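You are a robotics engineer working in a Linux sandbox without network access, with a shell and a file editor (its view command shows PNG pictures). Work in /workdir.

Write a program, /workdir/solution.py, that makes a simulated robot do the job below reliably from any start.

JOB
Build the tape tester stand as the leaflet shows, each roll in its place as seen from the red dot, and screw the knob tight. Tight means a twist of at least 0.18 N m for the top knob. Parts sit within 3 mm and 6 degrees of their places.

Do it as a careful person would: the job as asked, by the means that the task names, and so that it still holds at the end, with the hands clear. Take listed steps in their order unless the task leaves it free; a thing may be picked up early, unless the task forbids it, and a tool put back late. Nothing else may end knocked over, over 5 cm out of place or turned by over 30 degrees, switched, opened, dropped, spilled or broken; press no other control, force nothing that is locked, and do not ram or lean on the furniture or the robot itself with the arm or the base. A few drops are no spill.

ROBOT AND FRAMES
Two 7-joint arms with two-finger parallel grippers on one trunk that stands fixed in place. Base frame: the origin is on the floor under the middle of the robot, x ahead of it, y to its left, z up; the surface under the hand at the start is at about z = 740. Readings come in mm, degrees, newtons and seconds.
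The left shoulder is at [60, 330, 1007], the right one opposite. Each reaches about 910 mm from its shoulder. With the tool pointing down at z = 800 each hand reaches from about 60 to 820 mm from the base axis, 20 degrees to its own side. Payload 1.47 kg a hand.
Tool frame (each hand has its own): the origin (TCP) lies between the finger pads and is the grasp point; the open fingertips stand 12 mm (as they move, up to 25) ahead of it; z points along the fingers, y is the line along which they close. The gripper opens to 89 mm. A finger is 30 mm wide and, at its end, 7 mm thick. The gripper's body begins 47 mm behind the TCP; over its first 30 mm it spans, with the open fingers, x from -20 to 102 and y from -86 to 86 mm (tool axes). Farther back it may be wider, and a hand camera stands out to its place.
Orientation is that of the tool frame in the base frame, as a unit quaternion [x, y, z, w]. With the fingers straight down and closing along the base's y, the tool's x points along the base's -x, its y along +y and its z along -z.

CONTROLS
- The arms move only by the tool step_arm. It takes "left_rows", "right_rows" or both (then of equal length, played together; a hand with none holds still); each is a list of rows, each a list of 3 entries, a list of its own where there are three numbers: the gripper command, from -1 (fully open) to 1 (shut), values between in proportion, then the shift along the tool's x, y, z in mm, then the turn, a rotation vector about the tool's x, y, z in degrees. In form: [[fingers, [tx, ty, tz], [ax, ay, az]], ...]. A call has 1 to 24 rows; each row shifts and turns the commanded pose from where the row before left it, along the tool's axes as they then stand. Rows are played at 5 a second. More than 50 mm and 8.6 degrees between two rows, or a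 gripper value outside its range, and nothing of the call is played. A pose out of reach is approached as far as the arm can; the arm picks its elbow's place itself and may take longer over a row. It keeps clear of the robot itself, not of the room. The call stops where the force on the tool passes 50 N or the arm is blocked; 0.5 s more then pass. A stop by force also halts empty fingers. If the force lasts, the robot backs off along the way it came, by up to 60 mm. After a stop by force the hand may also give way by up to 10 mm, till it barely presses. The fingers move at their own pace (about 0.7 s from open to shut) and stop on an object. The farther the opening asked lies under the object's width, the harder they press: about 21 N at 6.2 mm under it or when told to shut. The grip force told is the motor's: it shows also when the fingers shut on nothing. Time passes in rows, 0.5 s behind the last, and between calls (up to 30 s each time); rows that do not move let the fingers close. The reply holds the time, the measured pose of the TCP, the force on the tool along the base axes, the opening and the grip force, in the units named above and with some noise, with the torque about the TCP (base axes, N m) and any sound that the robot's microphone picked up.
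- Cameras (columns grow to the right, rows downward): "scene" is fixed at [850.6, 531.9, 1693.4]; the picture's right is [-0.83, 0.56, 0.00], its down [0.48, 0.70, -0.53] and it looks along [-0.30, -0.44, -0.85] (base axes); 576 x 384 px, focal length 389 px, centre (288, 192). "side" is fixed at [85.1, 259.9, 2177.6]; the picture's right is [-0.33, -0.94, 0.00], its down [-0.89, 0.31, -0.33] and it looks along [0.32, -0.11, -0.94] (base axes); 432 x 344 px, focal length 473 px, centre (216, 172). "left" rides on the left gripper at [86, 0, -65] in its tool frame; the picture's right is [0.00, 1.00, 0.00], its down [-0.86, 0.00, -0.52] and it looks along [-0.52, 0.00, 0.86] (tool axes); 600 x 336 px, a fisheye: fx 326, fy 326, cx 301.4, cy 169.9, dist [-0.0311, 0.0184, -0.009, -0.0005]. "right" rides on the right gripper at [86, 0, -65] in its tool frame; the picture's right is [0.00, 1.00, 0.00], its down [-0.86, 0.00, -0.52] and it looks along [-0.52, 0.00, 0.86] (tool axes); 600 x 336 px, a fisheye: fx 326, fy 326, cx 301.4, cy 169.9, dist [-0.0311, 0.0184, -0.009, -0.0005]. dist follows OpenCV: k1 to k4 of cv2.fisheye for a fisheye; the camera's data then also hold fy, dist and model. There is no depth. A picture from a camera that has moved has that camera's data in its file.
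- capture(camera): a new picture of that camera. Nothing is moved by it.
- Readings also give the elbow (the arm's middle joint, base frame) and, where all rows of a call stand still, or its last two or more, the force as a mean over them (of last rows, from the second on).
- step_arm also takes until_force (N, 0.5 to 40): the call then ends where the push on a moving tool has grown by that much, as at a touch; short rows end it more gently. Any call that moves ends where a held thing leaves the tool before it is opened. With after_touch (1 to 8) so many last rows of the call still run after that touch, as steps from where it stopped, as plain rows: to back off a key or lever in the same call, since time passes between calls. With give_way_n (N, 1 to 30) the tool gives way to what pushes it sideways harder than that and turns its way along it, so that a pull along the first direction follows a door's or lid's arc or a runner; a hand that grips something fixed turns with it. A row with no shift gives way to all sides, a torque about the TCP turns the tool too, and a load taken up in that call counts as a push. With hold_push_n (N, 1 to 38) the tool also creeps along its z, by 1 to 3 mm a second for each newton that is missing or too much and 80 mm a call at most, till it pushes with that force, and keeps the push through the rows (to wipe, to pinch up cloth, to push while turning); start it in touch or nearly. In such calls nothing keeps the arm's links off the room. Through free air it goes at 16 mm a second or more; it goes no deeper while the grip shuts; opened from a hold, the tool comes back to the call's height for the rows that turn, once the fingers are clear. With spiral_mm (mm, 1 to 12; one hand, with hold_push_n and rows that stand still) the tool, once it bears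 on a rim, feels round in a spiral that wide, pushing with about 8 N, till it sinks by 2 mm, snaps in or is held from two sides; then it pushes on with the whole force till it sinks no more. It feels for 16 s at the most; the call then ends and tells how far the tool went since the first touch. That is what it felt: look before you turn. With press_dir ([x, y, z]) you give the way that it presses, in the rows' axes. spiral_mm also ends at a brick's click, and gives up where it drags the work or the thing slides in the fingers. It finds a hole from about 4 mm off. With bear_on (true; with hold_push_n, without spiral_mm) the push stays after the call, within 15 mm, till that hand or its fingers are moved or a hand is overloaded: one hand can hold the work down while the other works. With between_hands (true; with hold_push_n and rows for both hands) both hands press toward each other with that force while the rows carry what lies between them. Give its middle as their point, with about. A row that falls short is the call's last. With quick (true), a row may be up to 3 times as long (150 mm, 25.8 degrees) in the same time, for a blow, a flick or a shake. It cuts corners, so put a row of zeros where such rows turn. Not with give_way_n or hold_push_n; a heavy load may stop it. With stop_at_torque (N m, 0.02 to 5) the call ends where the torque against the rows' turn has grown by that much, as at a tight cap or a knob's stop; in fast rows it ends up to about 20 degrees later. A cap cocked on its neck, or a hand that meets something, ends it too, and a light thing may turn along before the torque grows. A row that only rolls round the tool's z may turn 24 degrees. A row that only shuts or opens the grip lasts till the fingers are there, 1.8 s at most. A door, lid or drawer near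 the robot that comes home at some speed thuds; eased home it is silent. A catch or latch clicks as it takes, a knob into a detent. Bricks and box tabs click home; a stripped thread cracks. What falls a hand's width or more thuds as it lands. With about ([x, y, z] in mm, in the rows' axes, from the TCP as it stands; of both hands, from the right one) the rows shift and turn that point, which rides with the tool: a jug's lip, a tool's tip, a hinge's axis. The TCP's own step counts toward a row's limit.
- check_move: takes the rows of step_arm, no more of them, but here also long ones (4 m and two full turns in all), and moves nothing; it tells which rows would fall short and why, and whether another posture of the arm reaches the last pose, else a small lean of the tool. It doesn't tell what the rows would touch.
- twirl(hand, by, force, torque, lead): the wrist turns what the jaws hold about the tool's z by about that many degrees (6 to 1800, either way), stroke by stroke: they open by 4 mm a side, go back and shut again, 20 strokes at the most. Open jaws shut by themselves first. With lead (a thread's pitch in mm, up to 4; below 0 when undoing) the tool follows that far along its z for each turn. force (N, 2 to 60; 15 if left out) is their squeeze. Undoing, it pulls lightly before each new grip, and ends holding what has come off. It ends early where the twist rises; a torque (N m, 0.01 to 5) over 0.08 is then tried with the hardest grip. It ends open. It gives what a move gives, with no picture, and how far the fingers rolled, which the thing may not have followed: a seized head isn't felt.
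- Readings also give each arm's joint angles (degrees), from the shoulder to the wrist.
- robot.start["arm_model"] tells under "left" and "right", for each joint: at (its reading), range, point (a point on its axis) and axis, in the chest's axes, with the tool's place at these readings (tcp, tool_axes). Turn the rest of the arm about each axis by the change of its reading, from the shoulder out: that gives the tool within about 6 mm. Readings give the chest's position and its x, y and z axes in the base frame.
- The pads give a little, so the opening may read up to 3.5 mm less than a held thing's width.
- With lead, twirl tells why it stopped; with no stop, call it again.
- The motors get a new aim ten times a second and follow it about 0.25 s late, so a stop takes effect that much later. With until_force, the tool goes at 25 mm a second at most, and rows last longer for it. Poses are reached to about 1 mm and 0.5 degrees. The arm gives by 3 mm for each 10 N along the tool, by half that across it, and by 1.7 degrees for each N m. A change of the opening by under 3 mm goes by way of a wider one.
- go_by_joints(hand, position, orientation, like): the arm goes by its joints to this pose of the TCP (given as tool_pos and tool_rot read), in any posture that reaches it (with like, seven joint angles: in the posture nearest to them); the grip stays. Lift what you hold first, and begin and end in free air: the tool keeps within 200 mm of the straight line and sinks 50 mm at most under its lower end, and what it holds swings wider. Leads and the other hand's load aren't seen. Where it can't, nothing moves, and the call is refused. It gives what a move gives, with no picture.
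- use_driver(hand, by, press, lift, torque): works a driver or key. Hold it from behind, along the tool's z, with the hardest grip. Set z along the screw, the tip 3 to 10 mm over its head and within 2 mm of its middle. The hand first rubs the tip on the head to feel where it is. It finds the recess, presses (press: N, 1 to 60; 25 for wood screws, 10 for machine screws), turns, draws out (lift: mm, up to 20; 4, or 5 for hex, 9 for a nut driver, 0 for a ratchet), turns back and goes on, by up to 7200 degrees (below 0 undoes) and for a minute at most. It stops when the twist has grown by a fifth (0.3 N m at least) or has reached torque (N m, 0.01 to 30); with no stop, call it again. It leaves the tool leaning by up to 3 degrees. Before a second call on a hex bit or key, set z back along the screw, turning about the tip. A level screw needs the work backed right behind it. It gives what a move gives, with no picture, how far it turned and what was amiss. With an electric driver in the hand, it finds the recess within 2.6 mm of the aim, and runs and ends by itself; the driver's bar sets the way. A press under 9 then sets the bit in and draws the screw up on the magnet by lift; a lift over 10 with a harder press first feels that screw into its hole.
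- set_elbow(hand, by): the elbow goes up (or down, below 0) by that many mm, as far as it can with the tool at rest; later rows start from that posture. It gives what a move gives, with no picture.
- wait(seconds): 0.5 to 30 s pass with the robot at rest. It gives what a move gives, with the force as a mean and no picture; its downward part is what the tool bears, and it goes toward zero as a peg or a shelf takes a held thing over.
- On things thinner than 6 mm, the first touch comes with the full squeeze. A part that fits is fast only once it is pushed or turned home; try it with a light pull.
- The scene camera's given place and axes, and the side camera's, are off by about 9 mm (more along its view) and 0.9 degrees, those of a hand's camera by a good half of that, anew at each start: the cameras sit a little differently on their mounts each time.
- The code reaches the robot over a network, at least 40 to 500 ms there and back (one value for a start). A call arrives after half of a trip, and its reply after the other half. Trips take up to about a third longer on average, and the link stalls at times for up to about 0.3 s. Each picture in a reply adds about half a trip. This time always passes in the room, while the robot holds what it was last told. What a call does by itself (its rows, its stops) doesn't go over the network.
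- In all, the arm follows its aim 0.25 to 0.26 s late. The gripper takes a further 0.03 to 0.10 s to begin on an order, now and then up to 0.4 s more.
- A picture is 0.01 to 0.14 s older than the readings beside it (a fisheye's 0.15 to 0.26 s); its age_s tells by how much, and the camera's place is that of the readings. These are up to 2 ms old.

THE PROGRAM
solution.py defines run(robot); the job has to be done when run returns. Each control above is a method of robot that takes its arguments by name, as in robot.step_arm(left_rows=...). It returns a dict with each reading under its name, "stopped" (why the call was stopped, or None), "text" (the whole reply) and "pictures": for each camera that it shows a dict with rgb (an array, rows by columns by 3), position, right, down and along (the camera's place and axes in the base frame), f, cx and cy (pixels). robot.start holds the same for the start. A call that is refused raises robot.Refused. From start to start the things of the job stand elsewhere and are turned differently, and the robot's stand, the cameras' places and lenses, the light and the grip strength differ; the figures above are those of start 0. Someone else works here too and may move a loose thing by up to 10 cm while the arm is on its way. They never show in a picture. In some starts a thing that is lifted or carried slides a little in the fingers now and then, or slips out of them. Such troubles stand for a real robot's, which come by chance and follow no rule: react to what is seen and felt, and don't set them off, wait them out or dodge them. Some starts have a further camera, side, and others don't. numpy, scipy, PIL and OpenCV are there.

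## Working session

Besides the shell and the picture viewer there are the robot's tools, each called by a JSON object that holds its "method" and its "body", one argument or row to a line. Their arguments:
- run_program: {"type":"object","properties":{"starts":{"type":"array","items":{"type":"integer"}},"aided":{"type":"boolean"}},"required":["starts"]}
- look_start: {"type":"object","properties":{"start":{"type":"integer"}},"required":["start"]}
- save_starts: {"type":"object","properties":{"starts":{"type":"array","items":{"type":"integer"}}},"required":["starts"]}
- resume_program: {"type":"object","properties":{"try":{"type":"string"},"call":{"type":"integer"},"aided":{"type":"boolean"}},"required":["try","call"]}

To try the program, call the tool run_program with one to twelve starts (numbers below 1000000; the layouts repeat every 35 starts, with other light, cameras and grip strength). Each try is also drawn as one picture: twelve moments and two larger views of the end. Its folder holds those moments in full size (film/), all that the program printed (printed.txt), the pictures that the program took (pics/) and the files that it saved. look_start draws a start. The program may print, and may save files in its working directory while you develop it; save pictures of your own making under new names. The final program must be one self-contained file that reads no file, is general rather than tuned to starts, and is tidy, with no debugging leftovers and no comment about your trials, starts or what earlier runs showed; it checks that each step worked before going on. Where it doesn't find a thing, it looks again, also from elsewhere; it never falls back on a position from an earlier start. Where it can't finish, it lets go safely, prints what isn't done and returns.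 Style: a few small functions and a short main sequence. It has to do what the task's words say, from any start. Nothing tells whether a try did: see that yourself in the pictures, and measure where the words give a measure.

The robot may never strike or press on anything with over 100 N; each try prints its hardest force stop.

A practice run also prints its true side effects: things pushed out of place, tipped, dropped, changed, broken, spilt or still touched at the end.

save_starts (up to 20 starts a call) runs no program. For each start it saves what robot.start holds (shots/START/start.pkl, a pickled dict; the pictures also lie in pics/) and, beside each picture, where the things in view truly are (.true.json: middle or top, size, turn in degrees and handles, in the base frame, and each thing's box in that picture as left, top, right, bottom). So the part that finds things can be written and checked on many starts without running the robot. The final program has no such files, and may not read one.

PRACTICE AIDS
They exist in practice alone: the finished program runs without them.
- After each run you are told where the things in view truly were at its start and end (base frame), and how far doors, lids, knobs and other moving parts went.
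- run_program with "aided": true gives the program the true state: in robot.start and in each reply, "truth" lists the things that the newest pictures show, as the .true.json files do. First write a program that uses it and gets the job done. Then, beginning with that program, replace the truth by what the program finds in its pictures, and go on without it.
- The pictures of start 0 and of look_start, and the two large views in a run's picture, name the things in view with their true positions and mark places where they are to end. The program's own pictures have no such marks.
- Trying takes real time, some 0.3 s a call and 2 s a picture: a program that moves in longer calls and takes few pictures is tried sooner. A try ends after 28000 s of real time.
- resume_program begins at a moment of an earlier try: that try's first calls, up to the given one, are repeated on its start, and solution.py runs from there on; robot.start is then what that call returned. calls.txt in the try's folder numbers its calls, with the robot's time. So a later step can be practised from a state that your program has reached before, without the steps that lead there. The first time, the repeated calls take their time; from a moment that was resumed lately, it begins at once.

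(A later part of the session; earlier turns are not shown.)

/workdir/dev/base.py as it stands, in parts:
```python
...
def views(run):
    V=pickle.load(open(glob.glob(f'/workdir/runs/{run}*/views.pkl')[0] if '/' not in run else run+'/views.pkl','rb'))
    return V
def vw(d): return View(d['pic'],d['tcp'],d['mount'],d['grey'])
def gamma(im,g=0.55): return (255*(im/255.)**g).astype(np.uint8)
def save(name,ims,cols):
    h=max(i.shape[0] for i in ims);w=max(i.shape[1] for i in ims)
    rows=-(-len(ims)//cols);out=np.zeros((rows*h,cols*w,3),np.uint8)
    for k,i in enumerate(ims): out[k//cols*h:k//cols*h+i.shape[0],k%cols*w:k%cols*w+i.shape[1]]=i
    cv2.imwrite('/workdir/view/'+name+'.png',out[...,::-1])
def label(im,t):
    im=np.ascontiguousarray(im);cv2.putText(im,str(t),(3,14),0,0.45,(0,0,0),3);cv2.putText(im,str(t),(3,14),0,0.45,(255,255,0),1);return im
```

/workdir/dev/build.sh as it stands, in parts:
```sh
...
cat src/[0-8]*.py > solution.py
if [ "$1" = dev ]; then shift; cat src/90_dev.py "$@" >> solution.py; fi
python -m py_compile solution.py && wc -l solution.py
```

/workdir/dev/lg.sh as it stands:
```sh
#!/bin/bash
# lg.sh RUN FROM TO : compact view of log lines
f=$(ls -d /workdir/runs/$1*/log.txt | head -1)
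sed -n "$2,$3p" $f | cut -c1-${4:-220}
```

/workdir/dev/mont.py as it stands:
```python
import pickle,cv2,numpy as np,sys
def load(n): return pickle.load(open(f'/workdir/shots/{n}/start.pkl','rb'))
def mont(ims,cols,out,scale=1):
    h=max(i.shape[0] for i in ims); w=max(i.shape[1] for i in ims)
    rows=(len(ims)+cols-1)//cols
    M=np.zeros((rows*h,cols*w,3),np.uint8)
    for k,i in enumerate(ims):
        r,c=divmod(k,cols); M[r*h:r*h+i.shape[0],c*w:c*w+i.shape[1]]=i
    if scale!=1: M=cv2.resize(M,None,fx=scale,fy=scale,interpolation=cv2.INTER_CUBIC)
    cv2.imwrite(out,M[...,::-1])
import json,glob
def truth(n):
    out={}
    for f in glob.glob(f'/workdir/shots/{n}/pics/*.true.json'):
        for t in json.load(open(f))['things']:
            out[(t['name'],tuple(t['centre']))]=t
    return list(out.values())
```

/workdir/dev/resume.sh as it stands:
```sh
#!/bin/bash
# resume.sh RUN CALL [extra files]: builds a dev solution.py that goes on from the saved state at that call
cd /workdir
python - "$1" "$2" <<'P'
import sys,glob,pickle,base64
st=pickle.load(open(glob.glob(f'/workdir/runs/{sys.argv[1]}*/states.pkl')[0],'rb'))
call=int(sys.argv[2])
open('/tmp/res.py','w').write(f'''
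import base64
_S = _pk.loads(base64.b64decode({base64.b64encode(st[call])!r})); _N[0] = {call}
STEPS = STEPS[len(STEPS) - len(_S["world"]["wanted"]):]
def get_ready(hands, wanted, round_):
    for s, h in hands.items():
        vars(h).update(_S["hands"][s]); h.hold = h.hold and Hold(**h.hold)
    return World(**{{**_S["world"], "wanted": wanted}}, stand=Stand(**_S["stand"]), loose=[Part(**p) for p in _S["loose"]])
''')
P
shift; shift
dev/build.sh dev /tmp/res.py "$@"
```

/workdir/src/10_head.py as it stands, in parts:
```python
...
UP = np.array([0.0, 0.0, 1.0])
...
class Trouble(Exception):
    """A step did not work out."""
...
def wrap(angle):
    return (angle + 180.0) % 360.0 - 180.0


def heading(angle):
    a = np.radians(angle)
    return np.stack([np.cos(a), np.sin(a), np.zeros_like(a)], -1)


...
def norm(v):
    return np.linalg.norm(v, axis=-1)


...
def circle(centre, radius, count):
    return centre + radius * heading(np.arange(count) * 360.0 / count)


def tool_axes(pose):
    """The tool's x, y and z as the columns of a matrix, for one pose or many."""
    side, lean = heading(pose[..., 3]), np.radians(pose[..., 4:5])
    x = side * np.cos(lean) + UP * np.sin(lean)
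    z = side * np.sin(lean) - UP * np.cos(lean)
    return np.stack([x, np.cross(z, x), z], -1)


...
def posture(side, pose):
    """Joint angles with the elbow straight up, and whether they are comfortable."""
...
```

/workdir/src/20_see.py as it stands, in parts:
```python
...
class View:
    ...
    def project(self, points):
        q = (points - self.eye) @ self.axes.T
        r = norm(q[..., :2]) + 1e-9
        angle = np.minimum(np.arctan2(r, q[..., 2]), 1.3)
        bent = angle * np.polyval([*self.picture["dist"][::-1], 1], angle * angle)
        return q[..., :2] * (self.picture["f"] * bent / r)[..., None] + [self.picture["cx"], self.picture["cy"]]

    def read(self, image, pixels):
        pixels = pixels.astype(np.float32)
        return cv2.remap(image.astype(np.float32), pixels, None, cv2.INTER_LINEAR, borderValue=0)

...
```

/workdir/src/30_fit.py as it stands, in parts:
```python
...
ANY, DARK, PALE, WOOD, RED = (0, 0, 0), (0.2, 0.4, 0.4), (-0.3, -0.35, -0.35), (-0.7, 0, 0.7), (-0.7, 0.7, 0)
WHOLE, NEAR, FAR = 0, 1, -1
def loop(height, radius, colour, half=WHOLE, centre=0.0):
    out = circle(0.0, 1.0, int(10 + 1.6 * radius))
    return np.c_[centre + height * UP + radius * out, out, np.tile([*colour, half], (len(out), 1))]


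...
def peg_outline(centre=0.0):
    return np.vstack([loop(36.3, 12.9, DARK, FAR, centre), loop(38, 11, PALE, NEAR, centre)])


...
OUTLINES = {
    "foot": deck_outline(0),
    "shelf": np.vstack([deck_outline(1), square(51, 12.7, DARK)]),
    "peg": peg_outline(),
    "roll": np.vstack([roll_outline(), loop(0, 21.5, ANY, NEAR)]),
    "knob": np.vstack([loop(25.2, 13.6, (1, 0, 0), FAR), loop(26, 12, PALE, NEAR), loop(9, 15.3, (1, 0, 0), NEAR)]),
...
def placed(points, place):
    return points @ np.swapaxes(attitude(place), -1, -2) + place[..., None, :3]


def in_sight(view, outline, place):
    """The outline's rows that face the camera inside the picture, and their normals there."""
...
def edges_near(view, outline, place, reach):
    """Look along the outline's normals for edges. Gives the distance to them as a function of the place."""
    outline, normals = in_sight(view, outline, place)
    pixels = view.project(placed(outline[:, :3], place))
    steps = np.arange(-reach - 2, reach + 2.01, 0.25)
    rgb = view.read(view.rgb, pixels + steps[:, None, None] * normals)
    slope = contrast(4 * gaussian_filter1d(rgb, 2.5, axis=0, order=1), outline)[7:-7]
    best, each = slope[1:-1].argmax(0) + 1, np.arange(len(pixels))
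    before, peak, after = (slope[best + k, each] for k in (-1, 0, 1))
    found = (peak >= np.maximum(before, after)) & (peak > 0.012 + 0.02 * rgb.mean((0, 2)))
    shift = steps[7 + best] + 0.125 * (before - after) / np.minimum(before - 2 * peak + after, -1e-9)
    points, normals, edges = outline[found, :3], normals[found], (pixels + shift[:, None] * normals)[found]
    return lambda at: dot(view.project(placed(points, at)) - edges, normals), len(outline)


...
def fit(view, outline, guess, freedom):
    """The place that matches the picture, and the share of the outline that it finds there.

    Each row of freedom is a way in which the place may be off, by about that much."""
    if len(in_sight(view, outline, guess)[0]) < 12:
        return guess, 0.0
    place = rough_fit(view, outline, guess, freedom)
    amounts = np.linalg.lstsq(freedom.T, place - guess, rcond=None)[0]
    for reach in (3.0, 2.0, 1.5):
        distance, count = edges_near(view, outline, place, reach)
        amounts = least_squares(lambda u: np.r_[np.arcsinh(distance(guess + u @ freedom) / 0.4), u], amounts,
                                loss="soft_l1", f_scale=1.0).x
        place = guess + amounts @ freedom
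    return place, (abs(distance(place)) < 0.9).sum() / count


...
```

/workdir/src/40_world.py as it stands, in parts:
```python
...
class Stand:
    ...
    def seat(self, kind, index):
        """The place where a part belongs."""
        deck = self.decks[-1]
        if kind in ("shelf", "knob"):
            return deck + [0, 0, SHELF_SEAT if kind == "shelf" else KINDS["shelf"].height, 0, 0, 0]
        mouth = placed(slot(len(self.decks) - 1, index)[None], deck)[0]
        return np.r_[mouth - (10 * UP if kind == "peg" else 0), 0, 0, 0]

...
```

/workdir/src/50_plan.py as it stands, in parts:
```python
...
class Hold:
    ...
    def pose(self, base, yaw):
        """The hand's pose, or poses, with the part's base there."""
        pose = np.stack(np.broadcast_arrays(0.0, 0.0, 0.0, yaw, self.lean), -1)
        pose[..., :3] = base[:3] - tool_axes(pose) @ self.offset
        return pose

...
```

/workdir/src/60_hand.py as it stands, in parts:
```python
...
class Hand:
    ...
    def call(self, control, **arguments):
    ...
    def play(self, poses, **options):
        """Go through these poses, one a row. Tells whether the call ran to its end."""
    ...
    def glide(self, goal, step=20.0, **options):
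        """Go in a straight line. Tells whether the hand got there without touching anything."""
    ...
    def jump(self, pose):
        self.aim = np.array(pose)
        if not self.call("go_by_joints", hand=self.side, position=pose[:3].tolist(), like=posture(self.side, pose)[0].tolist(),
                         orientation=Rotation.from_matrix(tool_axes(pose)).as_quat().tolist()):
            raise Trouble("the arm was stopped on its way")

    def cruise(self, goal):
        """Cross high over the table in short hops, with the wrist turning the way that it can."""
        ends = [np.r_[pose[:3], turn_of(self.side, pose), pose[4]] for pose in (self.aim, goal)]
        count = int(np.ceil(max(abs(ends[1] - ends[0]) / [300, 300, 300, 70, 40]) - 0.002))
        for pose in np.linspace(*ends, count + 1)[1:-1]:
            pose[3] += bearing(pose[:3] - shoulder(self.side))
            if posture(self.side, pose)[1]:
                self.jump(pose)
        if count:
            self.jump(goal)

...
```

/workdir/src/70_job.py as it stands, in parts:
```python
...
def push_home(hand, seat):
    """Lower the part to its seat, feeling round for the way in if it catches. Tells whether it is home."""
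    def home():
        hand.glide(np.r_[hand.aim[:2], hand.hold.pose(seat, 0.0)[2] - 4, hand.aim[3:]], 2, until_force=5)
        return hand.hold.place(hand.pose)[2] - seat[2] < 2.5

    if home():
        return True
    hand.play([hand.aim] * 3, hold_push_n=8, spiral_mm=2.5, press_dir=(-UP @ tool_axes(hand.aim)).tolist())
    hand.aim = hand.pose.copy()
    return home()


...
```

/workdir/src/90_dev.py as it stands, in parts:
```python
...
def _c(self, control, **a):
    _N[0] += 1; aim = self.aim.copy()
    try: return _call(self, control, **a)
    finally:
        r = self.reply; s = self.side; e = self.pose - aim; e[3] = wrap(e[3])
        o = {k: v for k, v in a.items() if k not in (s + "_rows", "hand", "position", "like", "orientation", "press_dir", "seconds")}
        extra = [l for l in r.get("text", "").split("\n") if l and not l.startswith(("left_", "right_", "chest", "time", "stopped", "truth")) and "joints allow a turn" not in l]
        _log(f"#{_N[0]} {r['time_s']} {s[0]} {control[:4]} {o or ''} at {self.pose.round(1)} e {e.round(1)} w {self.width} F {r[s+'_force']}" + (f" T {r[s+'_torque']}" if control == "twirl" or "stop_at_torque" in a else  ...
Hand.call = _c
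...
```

{"method": "resume_program", "body": {
  "try": "009_start1",
  "call": 296
}}

```text
start 1: the program ran to its end; ended at 844 s after 168 calls; force stops 0; side effects: stand peg is still touched; picture: runs/010_start1/film.png
truly, at the start (base frame, mm): tester stand foot middle [504.0, 101.0, 817.0], turned 10.0 degrees; wooden peg middle [395.0, 281.0, 759.0], turned 174.0 degrees; red tester roll middle [346.0, -186.0, 750.0], turned 29.0 degrees; wooden peg middle [661.0, 432.0, 763.0], turned -124.0 degrees; yellow tester roll middle [759.0, 99.0, 750.0], turned 108.0 degrees; wooden peg middle [592.0, 311.0, 759.0], turned 43.0 degrees; green tester roll middle [555.0, 237.0, 750.0], turned -157.0 degrees; wooden peg middle [891.0, 440.0, 759.0], turned -72.0 degrees; blue tester roll middle [839.0, -145.0, 750.0], turned -59.0 degrees; round shelf middle [695.0, 229.0, 765.0], turned -91.0 degrees; wooden peg middle [459.0, 379.0, 759.0], turned -172.0 degrees; pink tester roll middle [624.0, -52.0, 754.0], turned -16.0 degrees; wooden peg middle [595.0, 543.0, 759.0], turned 20.0 degrees; orange tester roll middle [533.0, -304.0, 750.0], turned -110.0 degrees; wooden peg middle [696.0, 120.0, 759.0], turned 98.0 degrees; teal tester roll middle [560.0, -61.0, 754.0], turned -90.0 degrees
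truly, at the end (base frame, mm): tester stand foot middle [498.0, 101.0, 817.0], turned 9.0 degrees; wooden peg middle [468.0, 60.0, 773.0], turned -96.0 degrees; red tester roll middle [468.0, 61.0, 774.0], turned 39.0 degrees; wooden peg middle [528.0, 141.0, 773.0], turned 76.0 degrees; yellow tester roll middle [538.0, 72.0, 774.0], turned -114.0 degrees; wooden peg middle [462.0, 126.0, 858.0], turned -65.0 degrees; green tester roll middle [528.0, 140.0, 774.0], turned 172.0 degrees; wooden peg middle [803.0, 426.0, 959.0], turned -72.0 degrees; blue tester roll middle [457.0, 132.0, 774.0], turned -70.0 degrees; round shelf middle [498.0, 101.0, 859.0], turned -171.0 degrees; wooden peg middle [534.0, 75.0, 858.0], turned 90.0 degrees; pink tester roll middle [624.0, -52.0, 754.0], turned -16.0 degrees; wooden peg middle [457.0, 131.0, 773.0], turned -42.0 degrees; orange tester roll middle [533.0, -304.0, 750.0], turned -110.0 degrees; wooden peg middle [539.0, 71.0, 773.0], turned -103.0 degrees; teal tester roll middle [560.0, -61.0, 754.0], turned -90.0 degrees
trouble: the peg is not where it was
trouble: go_by_joints was refused: it found no way there; nothing moved
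trouble: go_by_joints was refused: it found no way there; nothing moved
trouble: the arm fell short
trouble: go_by_joints was refused: it found no way there; nothing moved
trouble: the arm fell short
trouble: go_by_joints was refused: it found no way there; nothing moved
trouble: the arm fell short
Not done: peg, orange, teal, purple, pink, knob
```

```bash
cd /workdir; wc -l runs/010_start1/log.txt; grep -n -E "STEP|TROUBLE|SLID|MOVED|STOCK|END|spiral" runs/010_start1/log.txt | cut -c1-330; dev/lg.sh 010 22 44
```

```text
202 runs/010_start1/log.txt
1:STEP shelf 0 round 0 call 296
28:#320 581.9 r step {'hold_push_n': 8, 'spiral_mm': 2.5} at [497.2 104.7 888.5 -38.4  35.1] e [ -2.1  -1.  -43.7   0.7   0.3] w 29.5 F [-5.6, -3.4, 8.0]  ['the right tool went since the first touch: [-2.1, -1.0, -0.2]']
34:STEP peg 0 round 0 call 325
42:TROUBLE the peg is not where it was
43:STEP peg 0 round 1 call 332
60:STOCK [803.5 169.5 740. ] 1.0 [('peg', 891, 440, 740), ('peg', 592, 310, 740), ('peg', 668, 354, 744), ('peg', 452, 446, 740), ('orange', 533, -304, 740), ('teal', 560, -61, 744), ('purple', 720, -105, 744), ('pink', 624, -52, 744), ('knob', 677, 49, 740)]
93:STEP peg 1 round 0 call 381
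127:STEP peg 2 round 0 call 410
155:#434 782.3 l step {'hold_push_n': 8, 'spiral_mm': 2.5} at [463.4 126.4 881.3 -28.9  12.6] e [-2.5  0.4 -8.6  1.2  0.7] w 25.8 F [-0.8, 0.2, 8.8]  ['the left tool went since the first touch: [-2.8, 0.2, -0.5]']
161:STEP peg 3 round 0 call 439
176:TROUBLE go_by_joints was refused: it found no way there; nothing moved
178:STEP peg 3 round 1 call 454
179:TROUBLE go_by_joints was refused: it found no way there; nothing moved
181:STEP peg 3 round 2 call 455
183:TROUBLE the arm fell short
184:STEP peg 3 round 3 call 456
186:TROUBLE go_by_joints was refused: it found no way there; nothing moved
188:STEP peg 3 round 4 call 458
190:TROUBLE the arm fell short
191:STEP peg 3 round 5 call 459
193:TROUBLE go_by_joints was refused: it found no way there; nothing moved
195:STEP peg 3 round 6 call 461
197:TROUBLE the arm fell short
198:TROUBLE it did not work out
200:TROUBLE go_by_joints was refused: it found no way there; nothing moved
202:END real 286 cpu 15
#315 556.2 r step {'until_force': 4} at [499.3 105.5 956.7 -39.   34.9] e [ 0.3 -0.5  0.1  0.  -0.1] w 29.5 F [0.6, 0.1, -1.9]  
#316 557.3 r wait  at [499.3 105.6 956.8 -39.   34.9] e [ 0.3 -0.4  0.2  0.  -0.1] w 29.5 F [0.5, 0.3, -1.5]  
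   fit v3 check_hold [502.6 102.3 902.   -0.1  -0.1 -80.1] d [-0.04 -0.01 -0.18 -0.09 -0.11  0.03] q 0.76
   fit v3 check_hold [502.7 102.2 901.9   0.3   0.3 -80.2] d [ 0.01 -0.03 -0.19  0.26  0.32 -0.08] q 0.80
#318 558.6 r step {'until_force': 4} at [499.4 105.2 954.  -39.   34.8] e [ 0.4 -0.8 -0.8  0.  -0.2] w 29.5 F [-0.2, 0.6, -1.4]  
#319 562.0 r step {'until_force': 5} at [499.3 105.7 932.2 -39.   34.8] e [ 0.3 -0.3 24.   0.  -0.2] w 29.5 F [0.5, -0.1, -0.9] stopped in row 14 (right hand):  was asked; the commanded pose now lies on the row's line, a
#320 581.9 r step {'hold_push_n': 8, 'spiral_mm': 2.5} at [497.2 104.7 888.5 -38.4  35.1] e [ -2.1  -1.  -43.7   0.7   0.3] w 29.5 F [-5.6, -3.4, 8.0]  ['the right tool went since the first touch: [-2.1, -1.0, -0.2]']
#321 583.1 r step {'until_force': 5} at [497.2 104.8 888.5 -37.4  35.1] e [0.  0.1 3.7 1.  0.1] w 29.5 F [-3.0, -1.2, 0.7] stopped in row 2 (right hand):  was asked; the commanded pose now lies on the row's line, as far 
#322 584.6 r step  at [497.2 104.7 888.5 -37.4  35.1] e [ 0.  -0.1  0.   0.   0. ] w 38.8 F [0.3, 0.5, 0.8]  
#323 586.2 r step  at [498.4 103.9 922.6 -37.2  35.1] e [ 1.2 -0.9 -0.9  0.1 -0.1] w 38.8 F [0.2, -0.2, 0.3]  
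#324 587.4 r wait  at [498.4 104.  922.6 -37.2  35.1] e [ 1.2 -0.8 -0.9  0.2 -0. ] w 38.8 F [-0.5, 0.0, 0.3]  
   fit v4 seat_part [500.7 101.6 833.7   0.    0.  280.6] d [-0.15  0.14 -0.27  0.    0.    0.77] q 0.75
STEP peg 0 round 0 call 325
#326 590.0 r step  at [498.1 105.2 984.6 -37.2  35.1] e [ 0.9  0.4 -0.4  0.1 -0.1] w 38.8 F [0.5, -0.4, 0.2]  
#327 591.0 r step  at [498.3 105.  984.8 -37.2  35.1] e [ 1.1  0.2 -0.2  0.2 -0. ] w 44.0 F [-0.1, -0.1, -0.9]  
#328 592.7 r go_b  at [470.1 227.4 984.8  12.4  29.9] e [ 0.5 -0.1 -0.2  0.2 -0.1] w 44.0 F [0.3, 0.4, -1.2]  
#329 594.7 r go_b  at [441.9 350.7 984.7  60.1  24.9] e [-0.1  0.6 -0.3  0.1 -0.1] w 44.0 F [0.3, -0.1, 0.4]  
#330 601.7 r step {'until_force': 4} at [457.3 376.1 828.7  59.9  24.9] e [ 0.7 -0.2 -1.3 -0.1 -0.1] w 44.0 F [0.0, -0.5, -0.4]  
#331 602.9 r wait  at [457.2 376.  828.7  59.9  24.9] e [ 0.6 -0.3 -1.3 -0.1 -0.1] w 44.0 F [0.1, 0.5, 0.0]  
   fit v5 sight [458.2 378.9 740.    0.    0.  -25.4] d [0. 0. 0. 0. 0. 0.] q 0.00
TROUBLE the peg is not where it was
STEP peg 0 round 1 call 332
#333 604.4 l step  at [ 350.1  599.8 1099.9   -0.3    0.2] e [ 0.1 -0.2 -0.1 -0.3  0.2] w 88.7 F [0.5, -0.1, 0.4]  
```

```bash
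cd /workdir && dev/lg.sh 010 61 92 200; echo ...; dev/lg.sh 010 148 186 200
```

```text
#354 635.8 r go_b  at [ 562.5 -290.5 1127.3    1.4   13.7] e [ 0.  -0.5 -0.2  0.2  0.2] w 89.0 F [-0.4, 0.5, 1.1]  
#355 637.1 r go_b  at [ 379.8 -330.2 1150.    -0.     0.5] e [-0.2 -0.2  0.  -0.   0.5] w 89.0 F [0.2, -0.4, -0.7]  
#356 639.1 l step  at [ 745.5  290.2 1104.9   -0.1   27. ] e [ 0.5  0.2 -0.1 -0.1 -0. ] w 44.5 F [-0.8, -0.4, -1.3]  
#357 641.8 l go_b  at [452.2 445.3 985.1  70.1  11.9] e [ 0.4  0.4  0.1  0.1 -0.1] w 44.5 F [-0.5, -0.7, 0.1]  
#358 648.8 l step {'until_force': 4} at [452.5 445.4 828.2  70.1  11.9] e [ 0.7  0.5 -0.4  0.1 -0.1] w 44.5 F [0.3, 0.7, 0.8]  
#359 649.9 l wait  at [452.5 445.4 828.1  70.1  11.9] e [ 0.7  0.5 -0.5  0.1 -0.1] w 44.5 F [0.2, 0.1, 0.3]  
   fit v12 sight [452.1 446.3 740.    0.    0.  -43.1] d [-0.18  0.14  0.    0.    0.    0.  ] q 0.62
#361 651.8 l step {'until_force': 4} at [452.6 445.4 822.7  70.1  11.9] e [ 1.   0.3 -0.9  0.1 -0.1] w 44.5 F [0.3, -1.2, 0.5]  
#362 654.2 l step {'until_force': 4} at [452.7 446.5 783.5  70.1  11.9] e [ 1.1  1.4 -0.1  0.1 -0.1] w 44.5 F [-0.1, -0.1, 0.9]  
#363 655.4 l wait  at [452.7 446.5 782.8  70.1  11.9] e [ 1.1  1.4 -0.8  0.1 -0.1] w 44.5 F [0.0, 0.0, -0.4]  
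   fit v13 sight [452.2 446.  740.    0.    0.  -43.1] d [ 0.09 -0.25  0.    0.    0.    0.  ] q 0.57
#365 656.8 l step  at [452.7 446.4 782.7  70.1  11.9] e [ 1.1  1.3 -0.9  0.1 -0.1] w 25.7 F [0.5, 0.4, -0.5]  
#366 658.5 l step  at [452.  446.  828.6  70.1  11.9] e [ 0.4  0.9  0.   0.1 -0.1] w 25.7 F [0.0, -0.1, -0.4]  
#367 660.8 l step  at [451.8 446.  985.3  70.1  11.9] e [ 0.2  0.9  0.3  0.1 -0.1] w 25.7 F [0.2, -0.3, -1.5]  
#368 662.4 l go_b  at [465.1 279.6 984.7  18.2  12.1] e [-0.2 -0.1 -0.3 -0.2  0.1] w 25.7 F [0.4, 1.1, -0.2]  
#369 664.7 l go_b  at [478.6 114.6 985.2 -29.9  11.9] e [-0.3  0.2  0.2  0.1 -0.1] w 25.7 F [-0.2, 0.3, 0.2]  
#370 665.8 l wait  at [478.6 114.6 985.2 -29.9  11.9] e [-0.3  0.2  0.2  0.1 -0.1] w 25.7 F [0.2, 0.0, 0.4]  
   fit v14 check_hold [ 478.   114.9  942.7    0.1    0.2 -143. ] d [-0.06  0.01  0.3   0.12  0.21  0.  ] q 0.75
   fit v14 check_hold [ 474.7  116.7  941.2    2.4    4.2 -143. ] d [-3.42  1.84 -1.24  2.42  4.21  0.  ] q 0.74
   fit v14 find_stand [500.7 101.6 833.7   0.    0.  280.6] d [-0.13 -0.05  0.    0.    0.    0.03] q 0.96
#372 667.4 l go_b  at [537.5  77.2 984.8 -29.9  11.8] e [ 0.1  0.6 -0.2  0.1 -0.2] w 25.7 F [-0.2, 0.5, 0.8]  
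#373 672.2 l step {'until_force': 4} at [538.   76.4 898.5 -29.9  11.9] e [ 0.6 -0.2  0.3  0.1 -0.1] w 25.7 F [-0.2, -0.2, -0.3]  
#374 673.3 l wait  at [537.9  76.5 898.4 -29.9  11.9] e [ 0.5 -0.1  0.2  0.1 -0.1] w 25.7 F [0.9, -0.3, -0.1]  
   fit v15 check_hold [ 537.3   76.8  856.     0.2    0.3 -143. ] d [-0.01 -0.05  0.09  0.16  0.28  0.  ] q 0.61
   fit v15 check_hold [ 535.9   77.5  855.2    0.9    1.6 -143. ] d [-1.42  0.7  -0.66  0.93  1.62  0.  ] q 0.63
   fit v15 line_up [500.6 101.6 833.7   0.    0.  280.5] d [-0.13  0.01  0.    0.    0.   -0.04] q 0.44
#376 674.6 l step {'until_force': 4} at [537.8  76.5 897.3 -29.9  11.9] e [ 0.4 -0.2  1.2  0.1 -0.1] w 25.7 F [0.2, 0.3, -0.1]  
#377 677.5 l step {'until_force': 5} at [537.5  76.2 881.  -29.9  11.9] e [ 0.1 -0.5  3.9  0.1 -0.1] w 25.7 F [-0.4, -0.1, 0.1] stopped in row 10 (left hand):  was asked; the commanded pose now lies o
#378 678.5 l step  at [537.5  76.2 880.9 -29.9  11.8] e [ 0.   0.  -0.1  0.  -0.1] w 35.6 F [-0.1, 0.2, 0.2]  
#379 680.1 l step  at [536.7  77.1 916.4 -29.9  11.9] e [-0.8  0.9  0.4  0.   0. ] w 35.6 F [-0.2, -0.8, -0.2]  
#380 681.2 l wait  at [536.6  77.1 916.  -29.9  11.8] e [-0.9  0.9  0.   0.  -0.1] w 35.6 F [0.2, 0.4, -0.1]  
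   fit v16 seat_part [536.8  76.5 837.5   0.    0.    0. ] d [-0.13  0.03 -1.2   0.    0.    0.  ] q 0.37
...
#429 760.3 l step {'until_force': 4} at [466.5 125.5 899.6 -30.1  11.9] e [ 0.5 -0.5  0.6 -0.1 -0.1] w 25.8 F [-0.2, -0.6, 0.5]  
#430 761.4 l wait  at [466.7 125.5 900.1 -30.1  11.9] e [ 0.7 -0.5  1.1 -0.1 -0.1] w 25.8 F [0.3, 0.7, 0.2]  
   fit v25 check_hold [ 465.6  126.   856.9    0.2    0.4 -152.8] d [-0.06 -0.05  0.09  0.22  0.38  0.  ] q 0.68
   fit v25 check_hold [ 461.8  128.2  854.2    2.     3.4 -152.8] d [-3.87  2.1  -2.63  1.99  3.44  0.  ] q 0.79
   fit v25 line_up [500.3 101.6 833.7   0.    0.  279.7] d [-0.38  0.42  0.    0.    0.    0.08] q 0.77
#432 762.6 l step {'until_force': 4} at [466.7 125.5 898.  -30.1  11.9] e [ 0.7 -0.5  1.  -0.1 -0.1] w 25.8 F [0.9, 0.2, -0.2]  
#433 764.7 l step {'until_force': 5} at [465.9 126.  889.9 -30.1  11.9] e [-0.1 -0.  11.9 -0.1 -0.1] w 25.8 F [-0.8, 0.4, 0.2] stopped in row 7 (left hand):  was asked; the commanded pose now lies on 
#434 782.3 l step {'hold_push_n': 8, 'spiral_mm': 2.5} at [463.4 126.4 881.3 -28.9  12.6] e [-2.5  0.4 -8.6  1.2  0.7] w 25.8 F [-0.8, 0.2, 8.8]  ['the left tool went since the first touch: [-2.8, 0.2
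#435 783.6 l step {'until_force': 5} at [462.2 126.3 881.4 -29.3  12.7] e [-1.2 -0.1  3.4 -0.4  0.1] w 25.8 F [0.7, -0.7, 0.0] stopped in row 2 (left hand):  was asked; the commanded pose now lies on 
#436 784.7 l step  at [460.7 127.1 881.  -29.3  12.3] e [-1.5  0.8 -0.4 -0.1 -0.4] w 35.7 F [0.6, 0.0, -0.4]  
#437 786.3 l step  at [461.  126.7 916.3 -29.3  12.3] e [-1.2  0.4 -0.1 -0.1 -0.4] w 35.7 F [0.2, 0.0, 0.1]  
#438 787.4 l wait  at [461.1 126.7 916.  -29.3  12.3] e [-1.1  0.4 -0.4 -0.1 -0.4] w 35.7 F [-0.2, 0.5, -1.4]  
   fit v26 seat_part [461.5 126.8 838.    0.    0.    0. ] d [-0.06  0.28 -0.7   0.    0.    0.  ] q 0.81
STEP peg 3 round 0 call 439
#440 789.3 l step  at [462.1 127.1 984.6 -29.3  12.3] e [-0.1  0.8 -0.4 -0.1 -0.4] w 35.7 F [-0.6, -0.3, 0.6]  
#441 790.4 l step  at [462.  126.9 984.4 -29.3  12.3] e [-0.2  0.6 -0.6 -0.1 -0.4] w 43.4 F [-0.3, -0.1, 0.0]  
#442 792.0 l go_b  at [627.5 280.1 985.3 -25.3  31.1] e [ 0.6  0.4  0.3  0.  -0.3] w 43.4 F [-0.2, 0.6, 0.0]  
#443 793.7 l go_b  at [792.4 433.2 985.1 -30.1  49.9] e [ 0.7  0.1  0.1 -0.1 -0.1] w 43.4 F [-0.2, -0.1, 0.0]  
#444 801.6 l step {'until_force': 4} at [880.8 445.  830.  -30.2  50.1] e [ 0.  -0.7  1.4 -0.2  0.1] w 43.4 F [-0.7, -0.1, 0.2]  
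#445 802.7 l wait  at [880.6 445.1 829.5 -30.1  50. ] e [-0.2 -0.6  0.9 -0.1 -0. ] w 43.4 F [-0.7, -0.3, -0.2]  
   fit v27 sight [891.1 440.6 740.    0.    0.  -28.5] d [-0.15  0.94  0.    0.    0.    0.  ] q 0.93
#447 803.8 l step {'until_force': 4} at [880.  446.3 824.6 -30.2  50.1] e [-0.6 -0.3  1.  -0.2  0.1] w 43.4 F [-0.2, 0.6, 0.2]  
#448 806.2 l step {'until_force': 4} at [881.3 446.3 784.6 -30.2  50.1] e [ 0.7 -0.3  1.  -0.2  0.1] w 43.4 F [0.3, 0.9, 0.2]  
#449 807.3 l wait  at [881.2 445.8 784.5 -30.1  50. ] e [ 0.6 -0.8  0.9 -0.1 -0. ] w 43.4 F [-0.6, 0.0, 0.4]  
   fit v28 sight [890.9 440.6 740.    0.    0.  -28.5] d [-0.26  0.02  0.    0.    0.    0.  ] q 0.63
#451 808.8 l step  at [881.2 445.8 784.5 -30.2  50.1] e [ 0.6 -0.8  0.9 -0.2  0.1] w 26.2 F [0.7, 0.6, 0.1]  
#452 810.5 l step  at [880.9 446.5 829.8 -30.1  49.9] e [ 0.3 -0.1  1.2 -0.1 -0.1] w 26.2 F [0.3, 0.9, -0.7]  
#453 813.1 l step  at [790.9 433.3 984.3 -30.1  49.9] e [-0.6 -0.6 -0.7 -0.1 -0.1] w 26.2 F [0.7, 0.0, -0.6]  
TROUBLE go_by_joints was refused: it found no way there; nothing moved
#454 813.1 l go_b  at [790.9 433.3 984.3 -30.1  49.9] e [395.9 393.1  -0.7 -60.1  -0.1] w 26.2 F [0.7, 0.0, -0.6]  
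STEP peg 3 round 1 call 454
TROUBLE go_by_joints was refused: it found no way there; nothing moved
#455 813.1 l go_b  at [790.9 433.3 984.3 -30.1  49.9] e [381.2 477.1  -0.7 -50.1  -0.1] w 26.2 F [0.7, 0.0, -0.6]  
STEP peg 3 round 2 call 455
#456 821.0 l step {'until_force': 4} at [792.  433.2 815.7 -30.2  50. ] e [382.3 477.    1.2 -50.2  -0. ] w 26.2 F [-0.8, -0.3, 0.1]  
TROUBLE the arm fell short
STEP peg 3 round 3 call 456
#457 823.5 l step  at [791.6 433.1 984.6 -30.1  49.9] e [-0.4 -0.1 -0.4  0.  -0. ] w 26.2 F [0.4, -0.3, 0.2]  
TROUBLE go_by_joints was refused: it found no way there; nothing moved
```

```bash
cd /workdir && cat dev/t_plan.py; cat dev/test_ik.py | head -50; python - <<'E'
import pickle,numpy as np
np.set_printoptions(suppress=True,precision=2,linewidth=200)
s=pickle.load(open('shots/0/start.pkl','rb'))
for side in ('left','right'):
    m=s['arm_model'][side]
    print({k:v for k,v in m.items() if k!='joints'})
    for j in m.get('joints',[]): print(j)
E
```

```text
exec(open('/workdir/dev/base.py').read())
M=pickle.load(open('dev/M008.pkl','rb'))
for n in (1,2,6,12):
    S=pickle.load(open(f'runs/008_start{n}/shots.pkl','rb'))
    V=[mk(s,*M[n,s['side']][:2]) for s in S[:4]];t=time.time()
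    cells=grid([280,-640],[990,640]);L=likeness(V,cells)
    w=World(Stand([M[n,'left'][2]]),['peg']*8+list(TAPES)+['shelf','knob'])
    _,w.leaflet,w.back=find_leaflet(cells,L['edge'])
    find_parts(w,V,cells,L);print(n,time.time()-t,len(w.loose))
    for p in w.loose:
        d=min([(np.hypot(*(np.array(t['centre'])-p.place[:3])[:2]),t['foot_top_z'][0]) for t in truth(n) if p.name in t['name']]+[(99,0)])
        t=time.time();W=plans(w,p,w.stand.seat(p.kind,0),'left')
        print('  ',p.name,p.place[:3],np.round(d,1),[(round(c,1),s,h.lean,q[3]) for c,s,h,q in W[:1]],round(time.time()-t,1))
import sys;sys.path.insert(0,'dev')
from mont import load
exec(open('src/10_head.py').read())
M=load(0)['arm_model']
def fk(side,q):
    m=M[side];p=np.array(m['tcp']);A=np.array(m['tool_axes']).T
    for k in range(6,-1,-1):
        R=Rotation.from_rotvec(np.array(m['axis'][k])*np.radians(q[k]-m['at'][k])).as_matrix();o=np.array(m['point'][k])
        p=o+R@(p-o);A=R@A
    return p+[0,0,1007],A
rng=np.random.default_rng(0)
for side in SIGN:
    P=rng.uniform([330,-300,770,-180,-25],[900,300,1100,180,55],(3000,5));J,ok=posture(side,P);e=[]
    for p,j in zip(P[ok],J[ok]):
        t,A=fk(side,j);e.append((norm(t-p[:3]),np.degrees(Rotation.from_matrix(A.T@tool_axes(p)).magnitude())))
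    print(side,ok.mean(),np.percentile(e,[50,95,100],axis=0).round(2).tolist(),J[ok].min(0).round(),J[ok].max(0).round())
{'at': [107.38, -47.03, -82.93, 102.02, -46.68, 86.86, -148.95], 'range': [[-175.0, 175.0], [-116.0, 118.0], [-175.0, 175.0], [-3.0, 181.0], [-175.0, 175.0], [-95.0, 178.0], [-175.0, 175.0]], 'point': [[60.0, 330.0, 0.0], [60.0, 330.0, 0.0], [124.0, 534.6, 199.7], [172.4, 514.8, 204.4], [497.2, 385.7, 239.1], [497.2, 385.7, 239.1], [562.4, 346.6, 142.2]], 'axis': [[0.0, 0.0, -1.0], [0.9543, -0.2987, 0.0], [-0.2186, -0.6983, -0.6816], [0.3195, 0.6088, -0.7262], [-0.8563, 0.5137, 0.0539], [0.5145, 0.8575, 0.0005], [-0.001, 0.0, 1.0]], 'slides': [False, False, False, False, False, False, False], 'tcp': [562.6, 346.6, -7.6], 'tool_axes': [[-1.0, -0.0015, -0.001], [-0.0015, 1.0, 0.0], [0.001, 0.0, -1.0]]}
{'at': [42.5, -7.91, -13.34, 115.49, -1.92, 72.21, -150.13], 'range': [[-175.0, 175.0], [-116.0, 118.0], [-175.0, 175.0], [-3.0, 181.0], [-175.0, 175.0], [-95.0, 178.0], [-175.0, 175.0]], 'point': [[60.0, -330.0, 0.0], [60.0, -330.0, 0.0], [30.3, -357.2, 290.2], [75.8, -332.0, 297.2], [380.4, -160.0, 266.4], [380.4, -160.0, 266.4], [446.3, -122.2, 169.4]], 'axis': [[0.0, 0.0, 1.0], [-0.6756, 0.7373, 0.0], [-0.1014, -0.0929, 0.9905], [-0.4889, 0.8718, 0.0317], [0.8257, 0.4742, -0.3054], [-0.498, 0.8672, -0.0002], [0.0002, -0.0001, -1.0]], 'slides': [False, False, False, False, False, False, False], 'tcp': [446.3, -122.2, 19.6], 'tool_axes': [[-1.0, 0.0, -0.0002], [0.0, 1.0, -0.0001], [0.0002, -0.0001, -1.0]]}
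```

```bash
cd /workdir && cat >> dev/base.py <<'E'
def draw_fit(d,f,zoom=4,box=45,place=None,outline=None,g=0.6):
    v=vw(d);o=f['outline'].astype(float) if outline is None else outline;p=f['place'] if place is None else place
    im=gamma(cv2.resize(np.ascontiguousarray(v.picture['rgb']),None,fx=zoom,fy=zoom,interpolation=cv2.INTER_CUBIC),g)
    oo,_=in_sight(v,o,p);px=v.project(placed(oo[:,:3],p))
    for u in px: cv2.circle(im,tuple(np.round((u+.5)*zoom-.5).astype(int)),1,(0,255,255),-1)
    if box:
        c=np.clip(px.mean(0) if len(px) else np.array([300,168]),box,[600-box,336-box]).astype(int)
        im=im[(c[1]-box)*zoom:(c[1]+box)*zoom,(c[0]-box)*zoom:(c[0]+box)*zoom]
    return im
E
cat > /tmp/a.py <<'E'
exec(open('/workdir/dev/base.py').read())
V=views('010');ims=[]
for n in (12,13,14,15,16,17,18,21,22,26,27,28):
    d=V[n];f=d['fits'][0];ims.append(label(draw_fit(d,f,4,45),f"{n} {f['who']} {f['share']:.2f}"))
save('a',ims,4)
E
python /tmp/a.py
```

```text
(no output)
```

View /workdir/view/a.png

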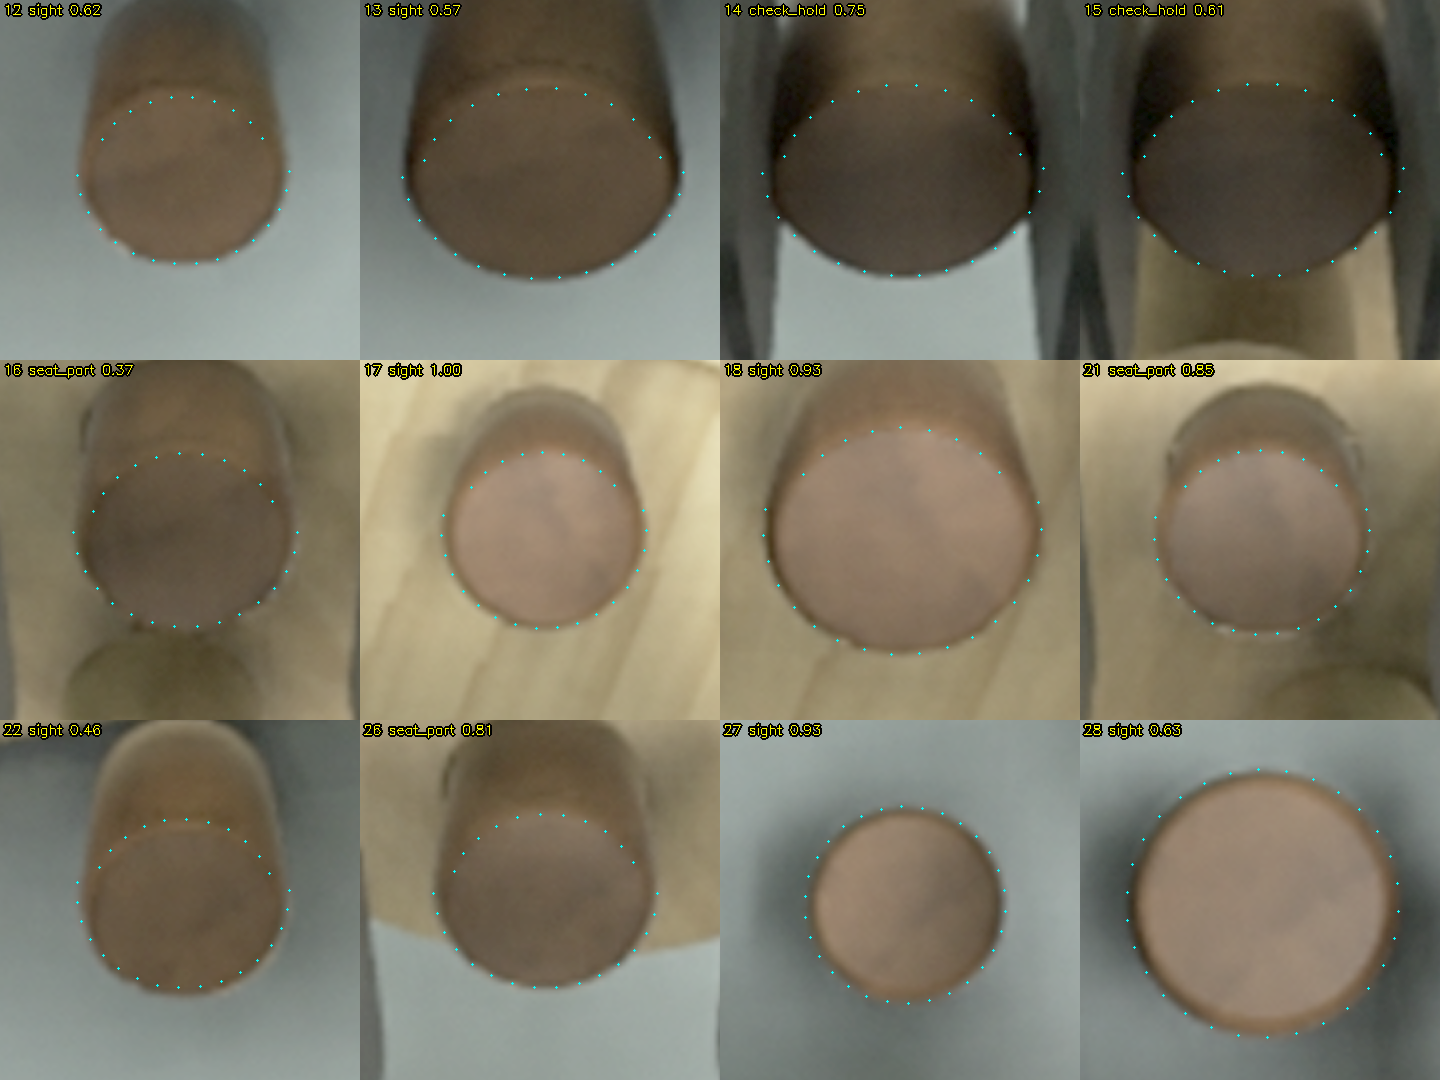

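```bash
cd /workdir && cat > dev/ed.py <<'E'
def sub(f,a,b):
    f='/workdir/src/'+f; s=open(f).read(); assert s.count(a)==1,(f,s.count(a),a); open(f,'w').write(s.replace(a,b))
E
python - <<'E'
exec(open('dev/ed.py').read())
sub('30_fit.py','loop(36.3, 12.9, DARK, FAR, centre), loop(38, 11, PALE','loop(36.5, 12.7, DARK, FAR, centre), loop(38, 11.1, PALE')
sub('30_fit.py','0.012 + 0.02 * rgb','0.008 + 0.02 * rgb')
sub('30_fit.py','''    for reach in (3.0, 2.0, 1.5):
        distance, count = edges_near(view, outline, place, reach)
        amounts = least_squares(lambda u: np.r_[np.arcsinh(distance(guess + u @ freedom) / 0.4), u], amounts,
                                loss="soft_l1", f_scale=1.0).x
        place = guess + amounts @ freedom
    return place, (abs(distance(place)) < 0.9).sum() / count''','''    slack = np.clip(230 / norm(view.eye - guess[:3]), 1, 1.6)
    for reach in (3.0, 2.0, 1.5):
        distance, count = edges_near(view, outline, place, reach * slack)
        amounts = least_squares(lambda u: np.r_[np.arcsinh(distance(guess + u @ freedom) / (0.4 * slack)), u], amounts,
                                loss="soft_l1").x
        place = guess + amounts @ freedom
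    return place, (abs(distance(place)) < 0.9 * slack).sum() / count''')
sub('60_hand.py','''        self.aim = np.array(pose)
        if not self.call("go_by_joints", hand=self.side, position=pose[:3].tolist(), like=posture(self.side, pose)[0].tolist(),
                         orientation=Rotation.from_matrix(tool_axes(pose)).as_quat().tolist()):
            raise Trouble("the arm was stopped on its way")
''','''        if not self.call("go_by_joints", hand=self.side, position=pose[:3].tolist(), like=posture(self.side, pose)[0].tolist(),
                         orientation=Rotation.from_matrix(tool_axes(pose)).as_quat().tolist()):
            raise Trouble("the arm was stopped on its way")
        self.aim = np.array(pose)
''')
sub('60_hand.py','''            if posture(self.side, pose)[1]:
                self.jump(pose)
''','''            choices = np.array([[*pose[:4], pose[4] + change] for change in (0, -10, 10, -20, 20, -30, -40)])
            for choice in choices[posture(self.side, choices)[1]][:1]:
                self.jump(choice)
''')
sub('70_job.py','''    def home():
        hand.glide(np.r_[hand.aim[:2], hand.hold.pose(seat, 0.0)[2] - 4, hand.aim[3:]], 2, until_force=5)
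        return hand.hold.place(hand.pose)[2] - seat[2] < 2.5

    if home():
        return True
    hand.play([hand.aim] * 3, hold_push_n=8, spiral_mm=2.5, press_dir=(-UP @ tool_axes(hand.aim)).tolist())
    hand.aim = hand.pose.copy()
    return home()
''','''    home = hand.hold.pose(seat, 0.0)[2]
    for attempt in range(4):
        if attempt == 2:
            hand.play([hand.aim] * 3, hold_push_n=8, spiral_mm=2.5, press_dir=(-UP @ tool_axes(hand.aim)).tolist())
            hand.aim = hand.pose.copy()
        hand.glide(np.r_[hand.aim[:2], home - 4, hand.aim[3:]], 2, until_force=6)
        if hand.pose[2] - home < 2.5:
            return True
    return False
''')
sub('90_dev.py','''e = self.pose - aim; e[3] = wrap(e[3])''','''e = self.pose - aim; e[3] = wrap(e[3]); e *= control != "go_by_joints"''')
sub('90_dev.py',''' e {e.round(1)} w''',''' e {e[:3].round(1)} w''')
sub('90_dev.py','''(r["stopped"] or "").replace("the force on the tool changed by as much as", "")[:200]''','''("TOUCH" if "changed by as much" in (r["stopped"] or "") else (r["stopped"] or "")[:300])''')
E
cat > /tmp/a.py <<'E'
exec(open('/workdir/dev/base.py').read())
from collections import defaultdict
R=defaultdict(list);rng=np.random.default_rng(0)
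for run in ('009','010'):
  for n,d in enumerate(views(run)):
    v=vw(d)
    for f in d['fits']:
        if f['who'] not in('sight','seat_part','find_parts'): continue
        L=len(f['outline']); kind=[k for k in OUTLINES if len(OUTLINES[k])==L]
        kind=kind[0] if kind else 'peg'
        if f['share']<0.2: continue
        p,q=fit(v,OUTLINES[kind],f['guess'],f['free'])
        g=f['guess'].copy();g[:3]+=heading(rng.uniform(0,360))*rng.uniform(20,45)
        R[f['who'],kind].append((round(q,2),round(fit(v,OUTLINES[kind],g,f['free'])[1],2)))
for k,r in R.items(): r=np.array(r);print(k,np.sort(r[:,0])[:8],'false',np.sort(r[:,1])[-4:],len(r))
E
python /tmp/a.py; dev/resume.sh 010 439
```

```text
('find_parts', 'peg') [0.68 0.73 0.88 0.96 0.96 0.96 0.96 1.  ] false [0.26 0.3  0.39 0.39] 12
('find_parts', 'roll') [0.7  0.7  0.71 0.91 0.94 0.94 0.95 0.96] false [0.21 0.38 0.9  0.96] 12
('find_parts', 'shelf') [0.61] false [0.1] 1
('find_parts', 'knob') [0.77 0.95] false [0.11 0.14] 2
('sight', 'peg') [0.61 0.62 0.67 0.7  0.72 0.74 0.75 0.78] false [0.26 0.29 0.3  0.36] 16
('seat_part', 'peg') [0.41 0.89 0.89 1.   1.   1.   1.  ] false [0.11 0.12 0.15 0.18] 7
('sight', 'roll') [0.82 0.83 0.85 0.89 0.92 0.97 0.98 0.99] false [0.15 0.15 0.17 0.17] 8
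('seat_part', 'roll') [0.79 0.81 0.85 0.86] false [0.1  0.11 0.14 0.14] 4
('sight', 'shelf') [0.78 0.78 0.81 0.82] false [0.06 0.07 0.07 0.09] 4
('seat_part', 'shelf') [0.77] false [0.04] 1
1187 solution.py
```

{"method": "resume_program", "body": {
  "try": "010_start1",
  "call": 439
}}

```text
start 1: the program ran to its end; ended at 1396 s after 306 calls; force stops 0; side effects: none; picture: runs/011_start1/film.png
truly, at the start (base frame, mm): tester stand foot middle [504.0, 101.0, 817.0], turned 10.0 degrees; wooden peg middle [395.0, 281.0, 759.0], turned 174.0 degrees; red tester roll middle [346.0, -186.0, 750.0], turned 29.0 degrees; wooden peg middle [661.0, 432.0, 763.0], turned -124.0 degrees; yellow tester roll middle [759.0, 99.0, 750.0], turned 108.0 degrees; wooden peg middle [592.0, 311.0, 759.0], turned 43.0 degrees; green tester roll middle [555.0, 237.0, 750.0], turned -157.0 degrees; wooden peg middle [891.0, 440.0, 759.0], turned -72.0 degrees; blue tester roll middle [839.0, -145.0, 750.0], turned -59.0 degrees; round shelf middle [695.0, 229.0, 765.0], turned -91.0 degrees; wooden peg middle [459.0, 379.0, 759.0], turned -172.0 degrees; pink tester roll middle [624.0, -52.0, 754.0], turned -16.0 degrees; wooden peg middle [595.0, 543.0, 759.0], turned 20.0 degrees; orange tester roll middle [533.0, -304.0, 750.0], turned -110.0 degrees; wooden peg middle [696.0, 120.0, 759.0], turned 98.0 degrees; teal tester roll middle [560.0, -61.0, 754.0], turned -90.0 degrees
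truly, at the end (base frame, mm): tester stand foot middle [498.0, 101.0, 817.0], turned 9.0 degrees; wooden peg middle [469.0, 60.0, 773.0], turned -96.0 degrees; red tester roll middle [468.0, 61.0, 774.0], turned 39.0 degrees; wooden peg middle [528.0, 142.0, 773.0], turned 76.0 degrees; yellow tester roll middle [538.0, 72.0, 774.0], turned -114.0 degrees; wooden peg middle [463.0, 126.0, 858.0], turned -65.0 degrees; green tester roll middle [528.0, 140.0, 774.0], turned 171.0 degrees; wooden peg middle [473.0, 65.0, 858.0], turned -13.0 degrees; blue tester roll middle [457.0, 132.0, 774.0], turned -70.0 degrees; round shelf middle [498.0, 101.0, 859.0], turned -170.0 degrees; wooden peg middle [534.0, 75.0, 858.0], turned 90.0 degrees; pink tester roll middle [474.0, 66.0, 859.0], turned -46.0 degrees; wooden peg middle [457.0, 131.0, 773.0], turned -42.0 degrees; orange tester roll middle [536.0, 75.0, 859.0], turned -82.0 degrees; wooden peg middle [539.0, 71.0, 773.0], turned -103.0 degrees; teal tester roll middle [524.0, 137.0, 859.0], turned -169.0 degrees
trouble: the knob is not where it was
trouble: the knob is not where it was
trouble: the knob is not where it was
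trouble: the knob is not where it was
The stand is built and the knob is tight.
```

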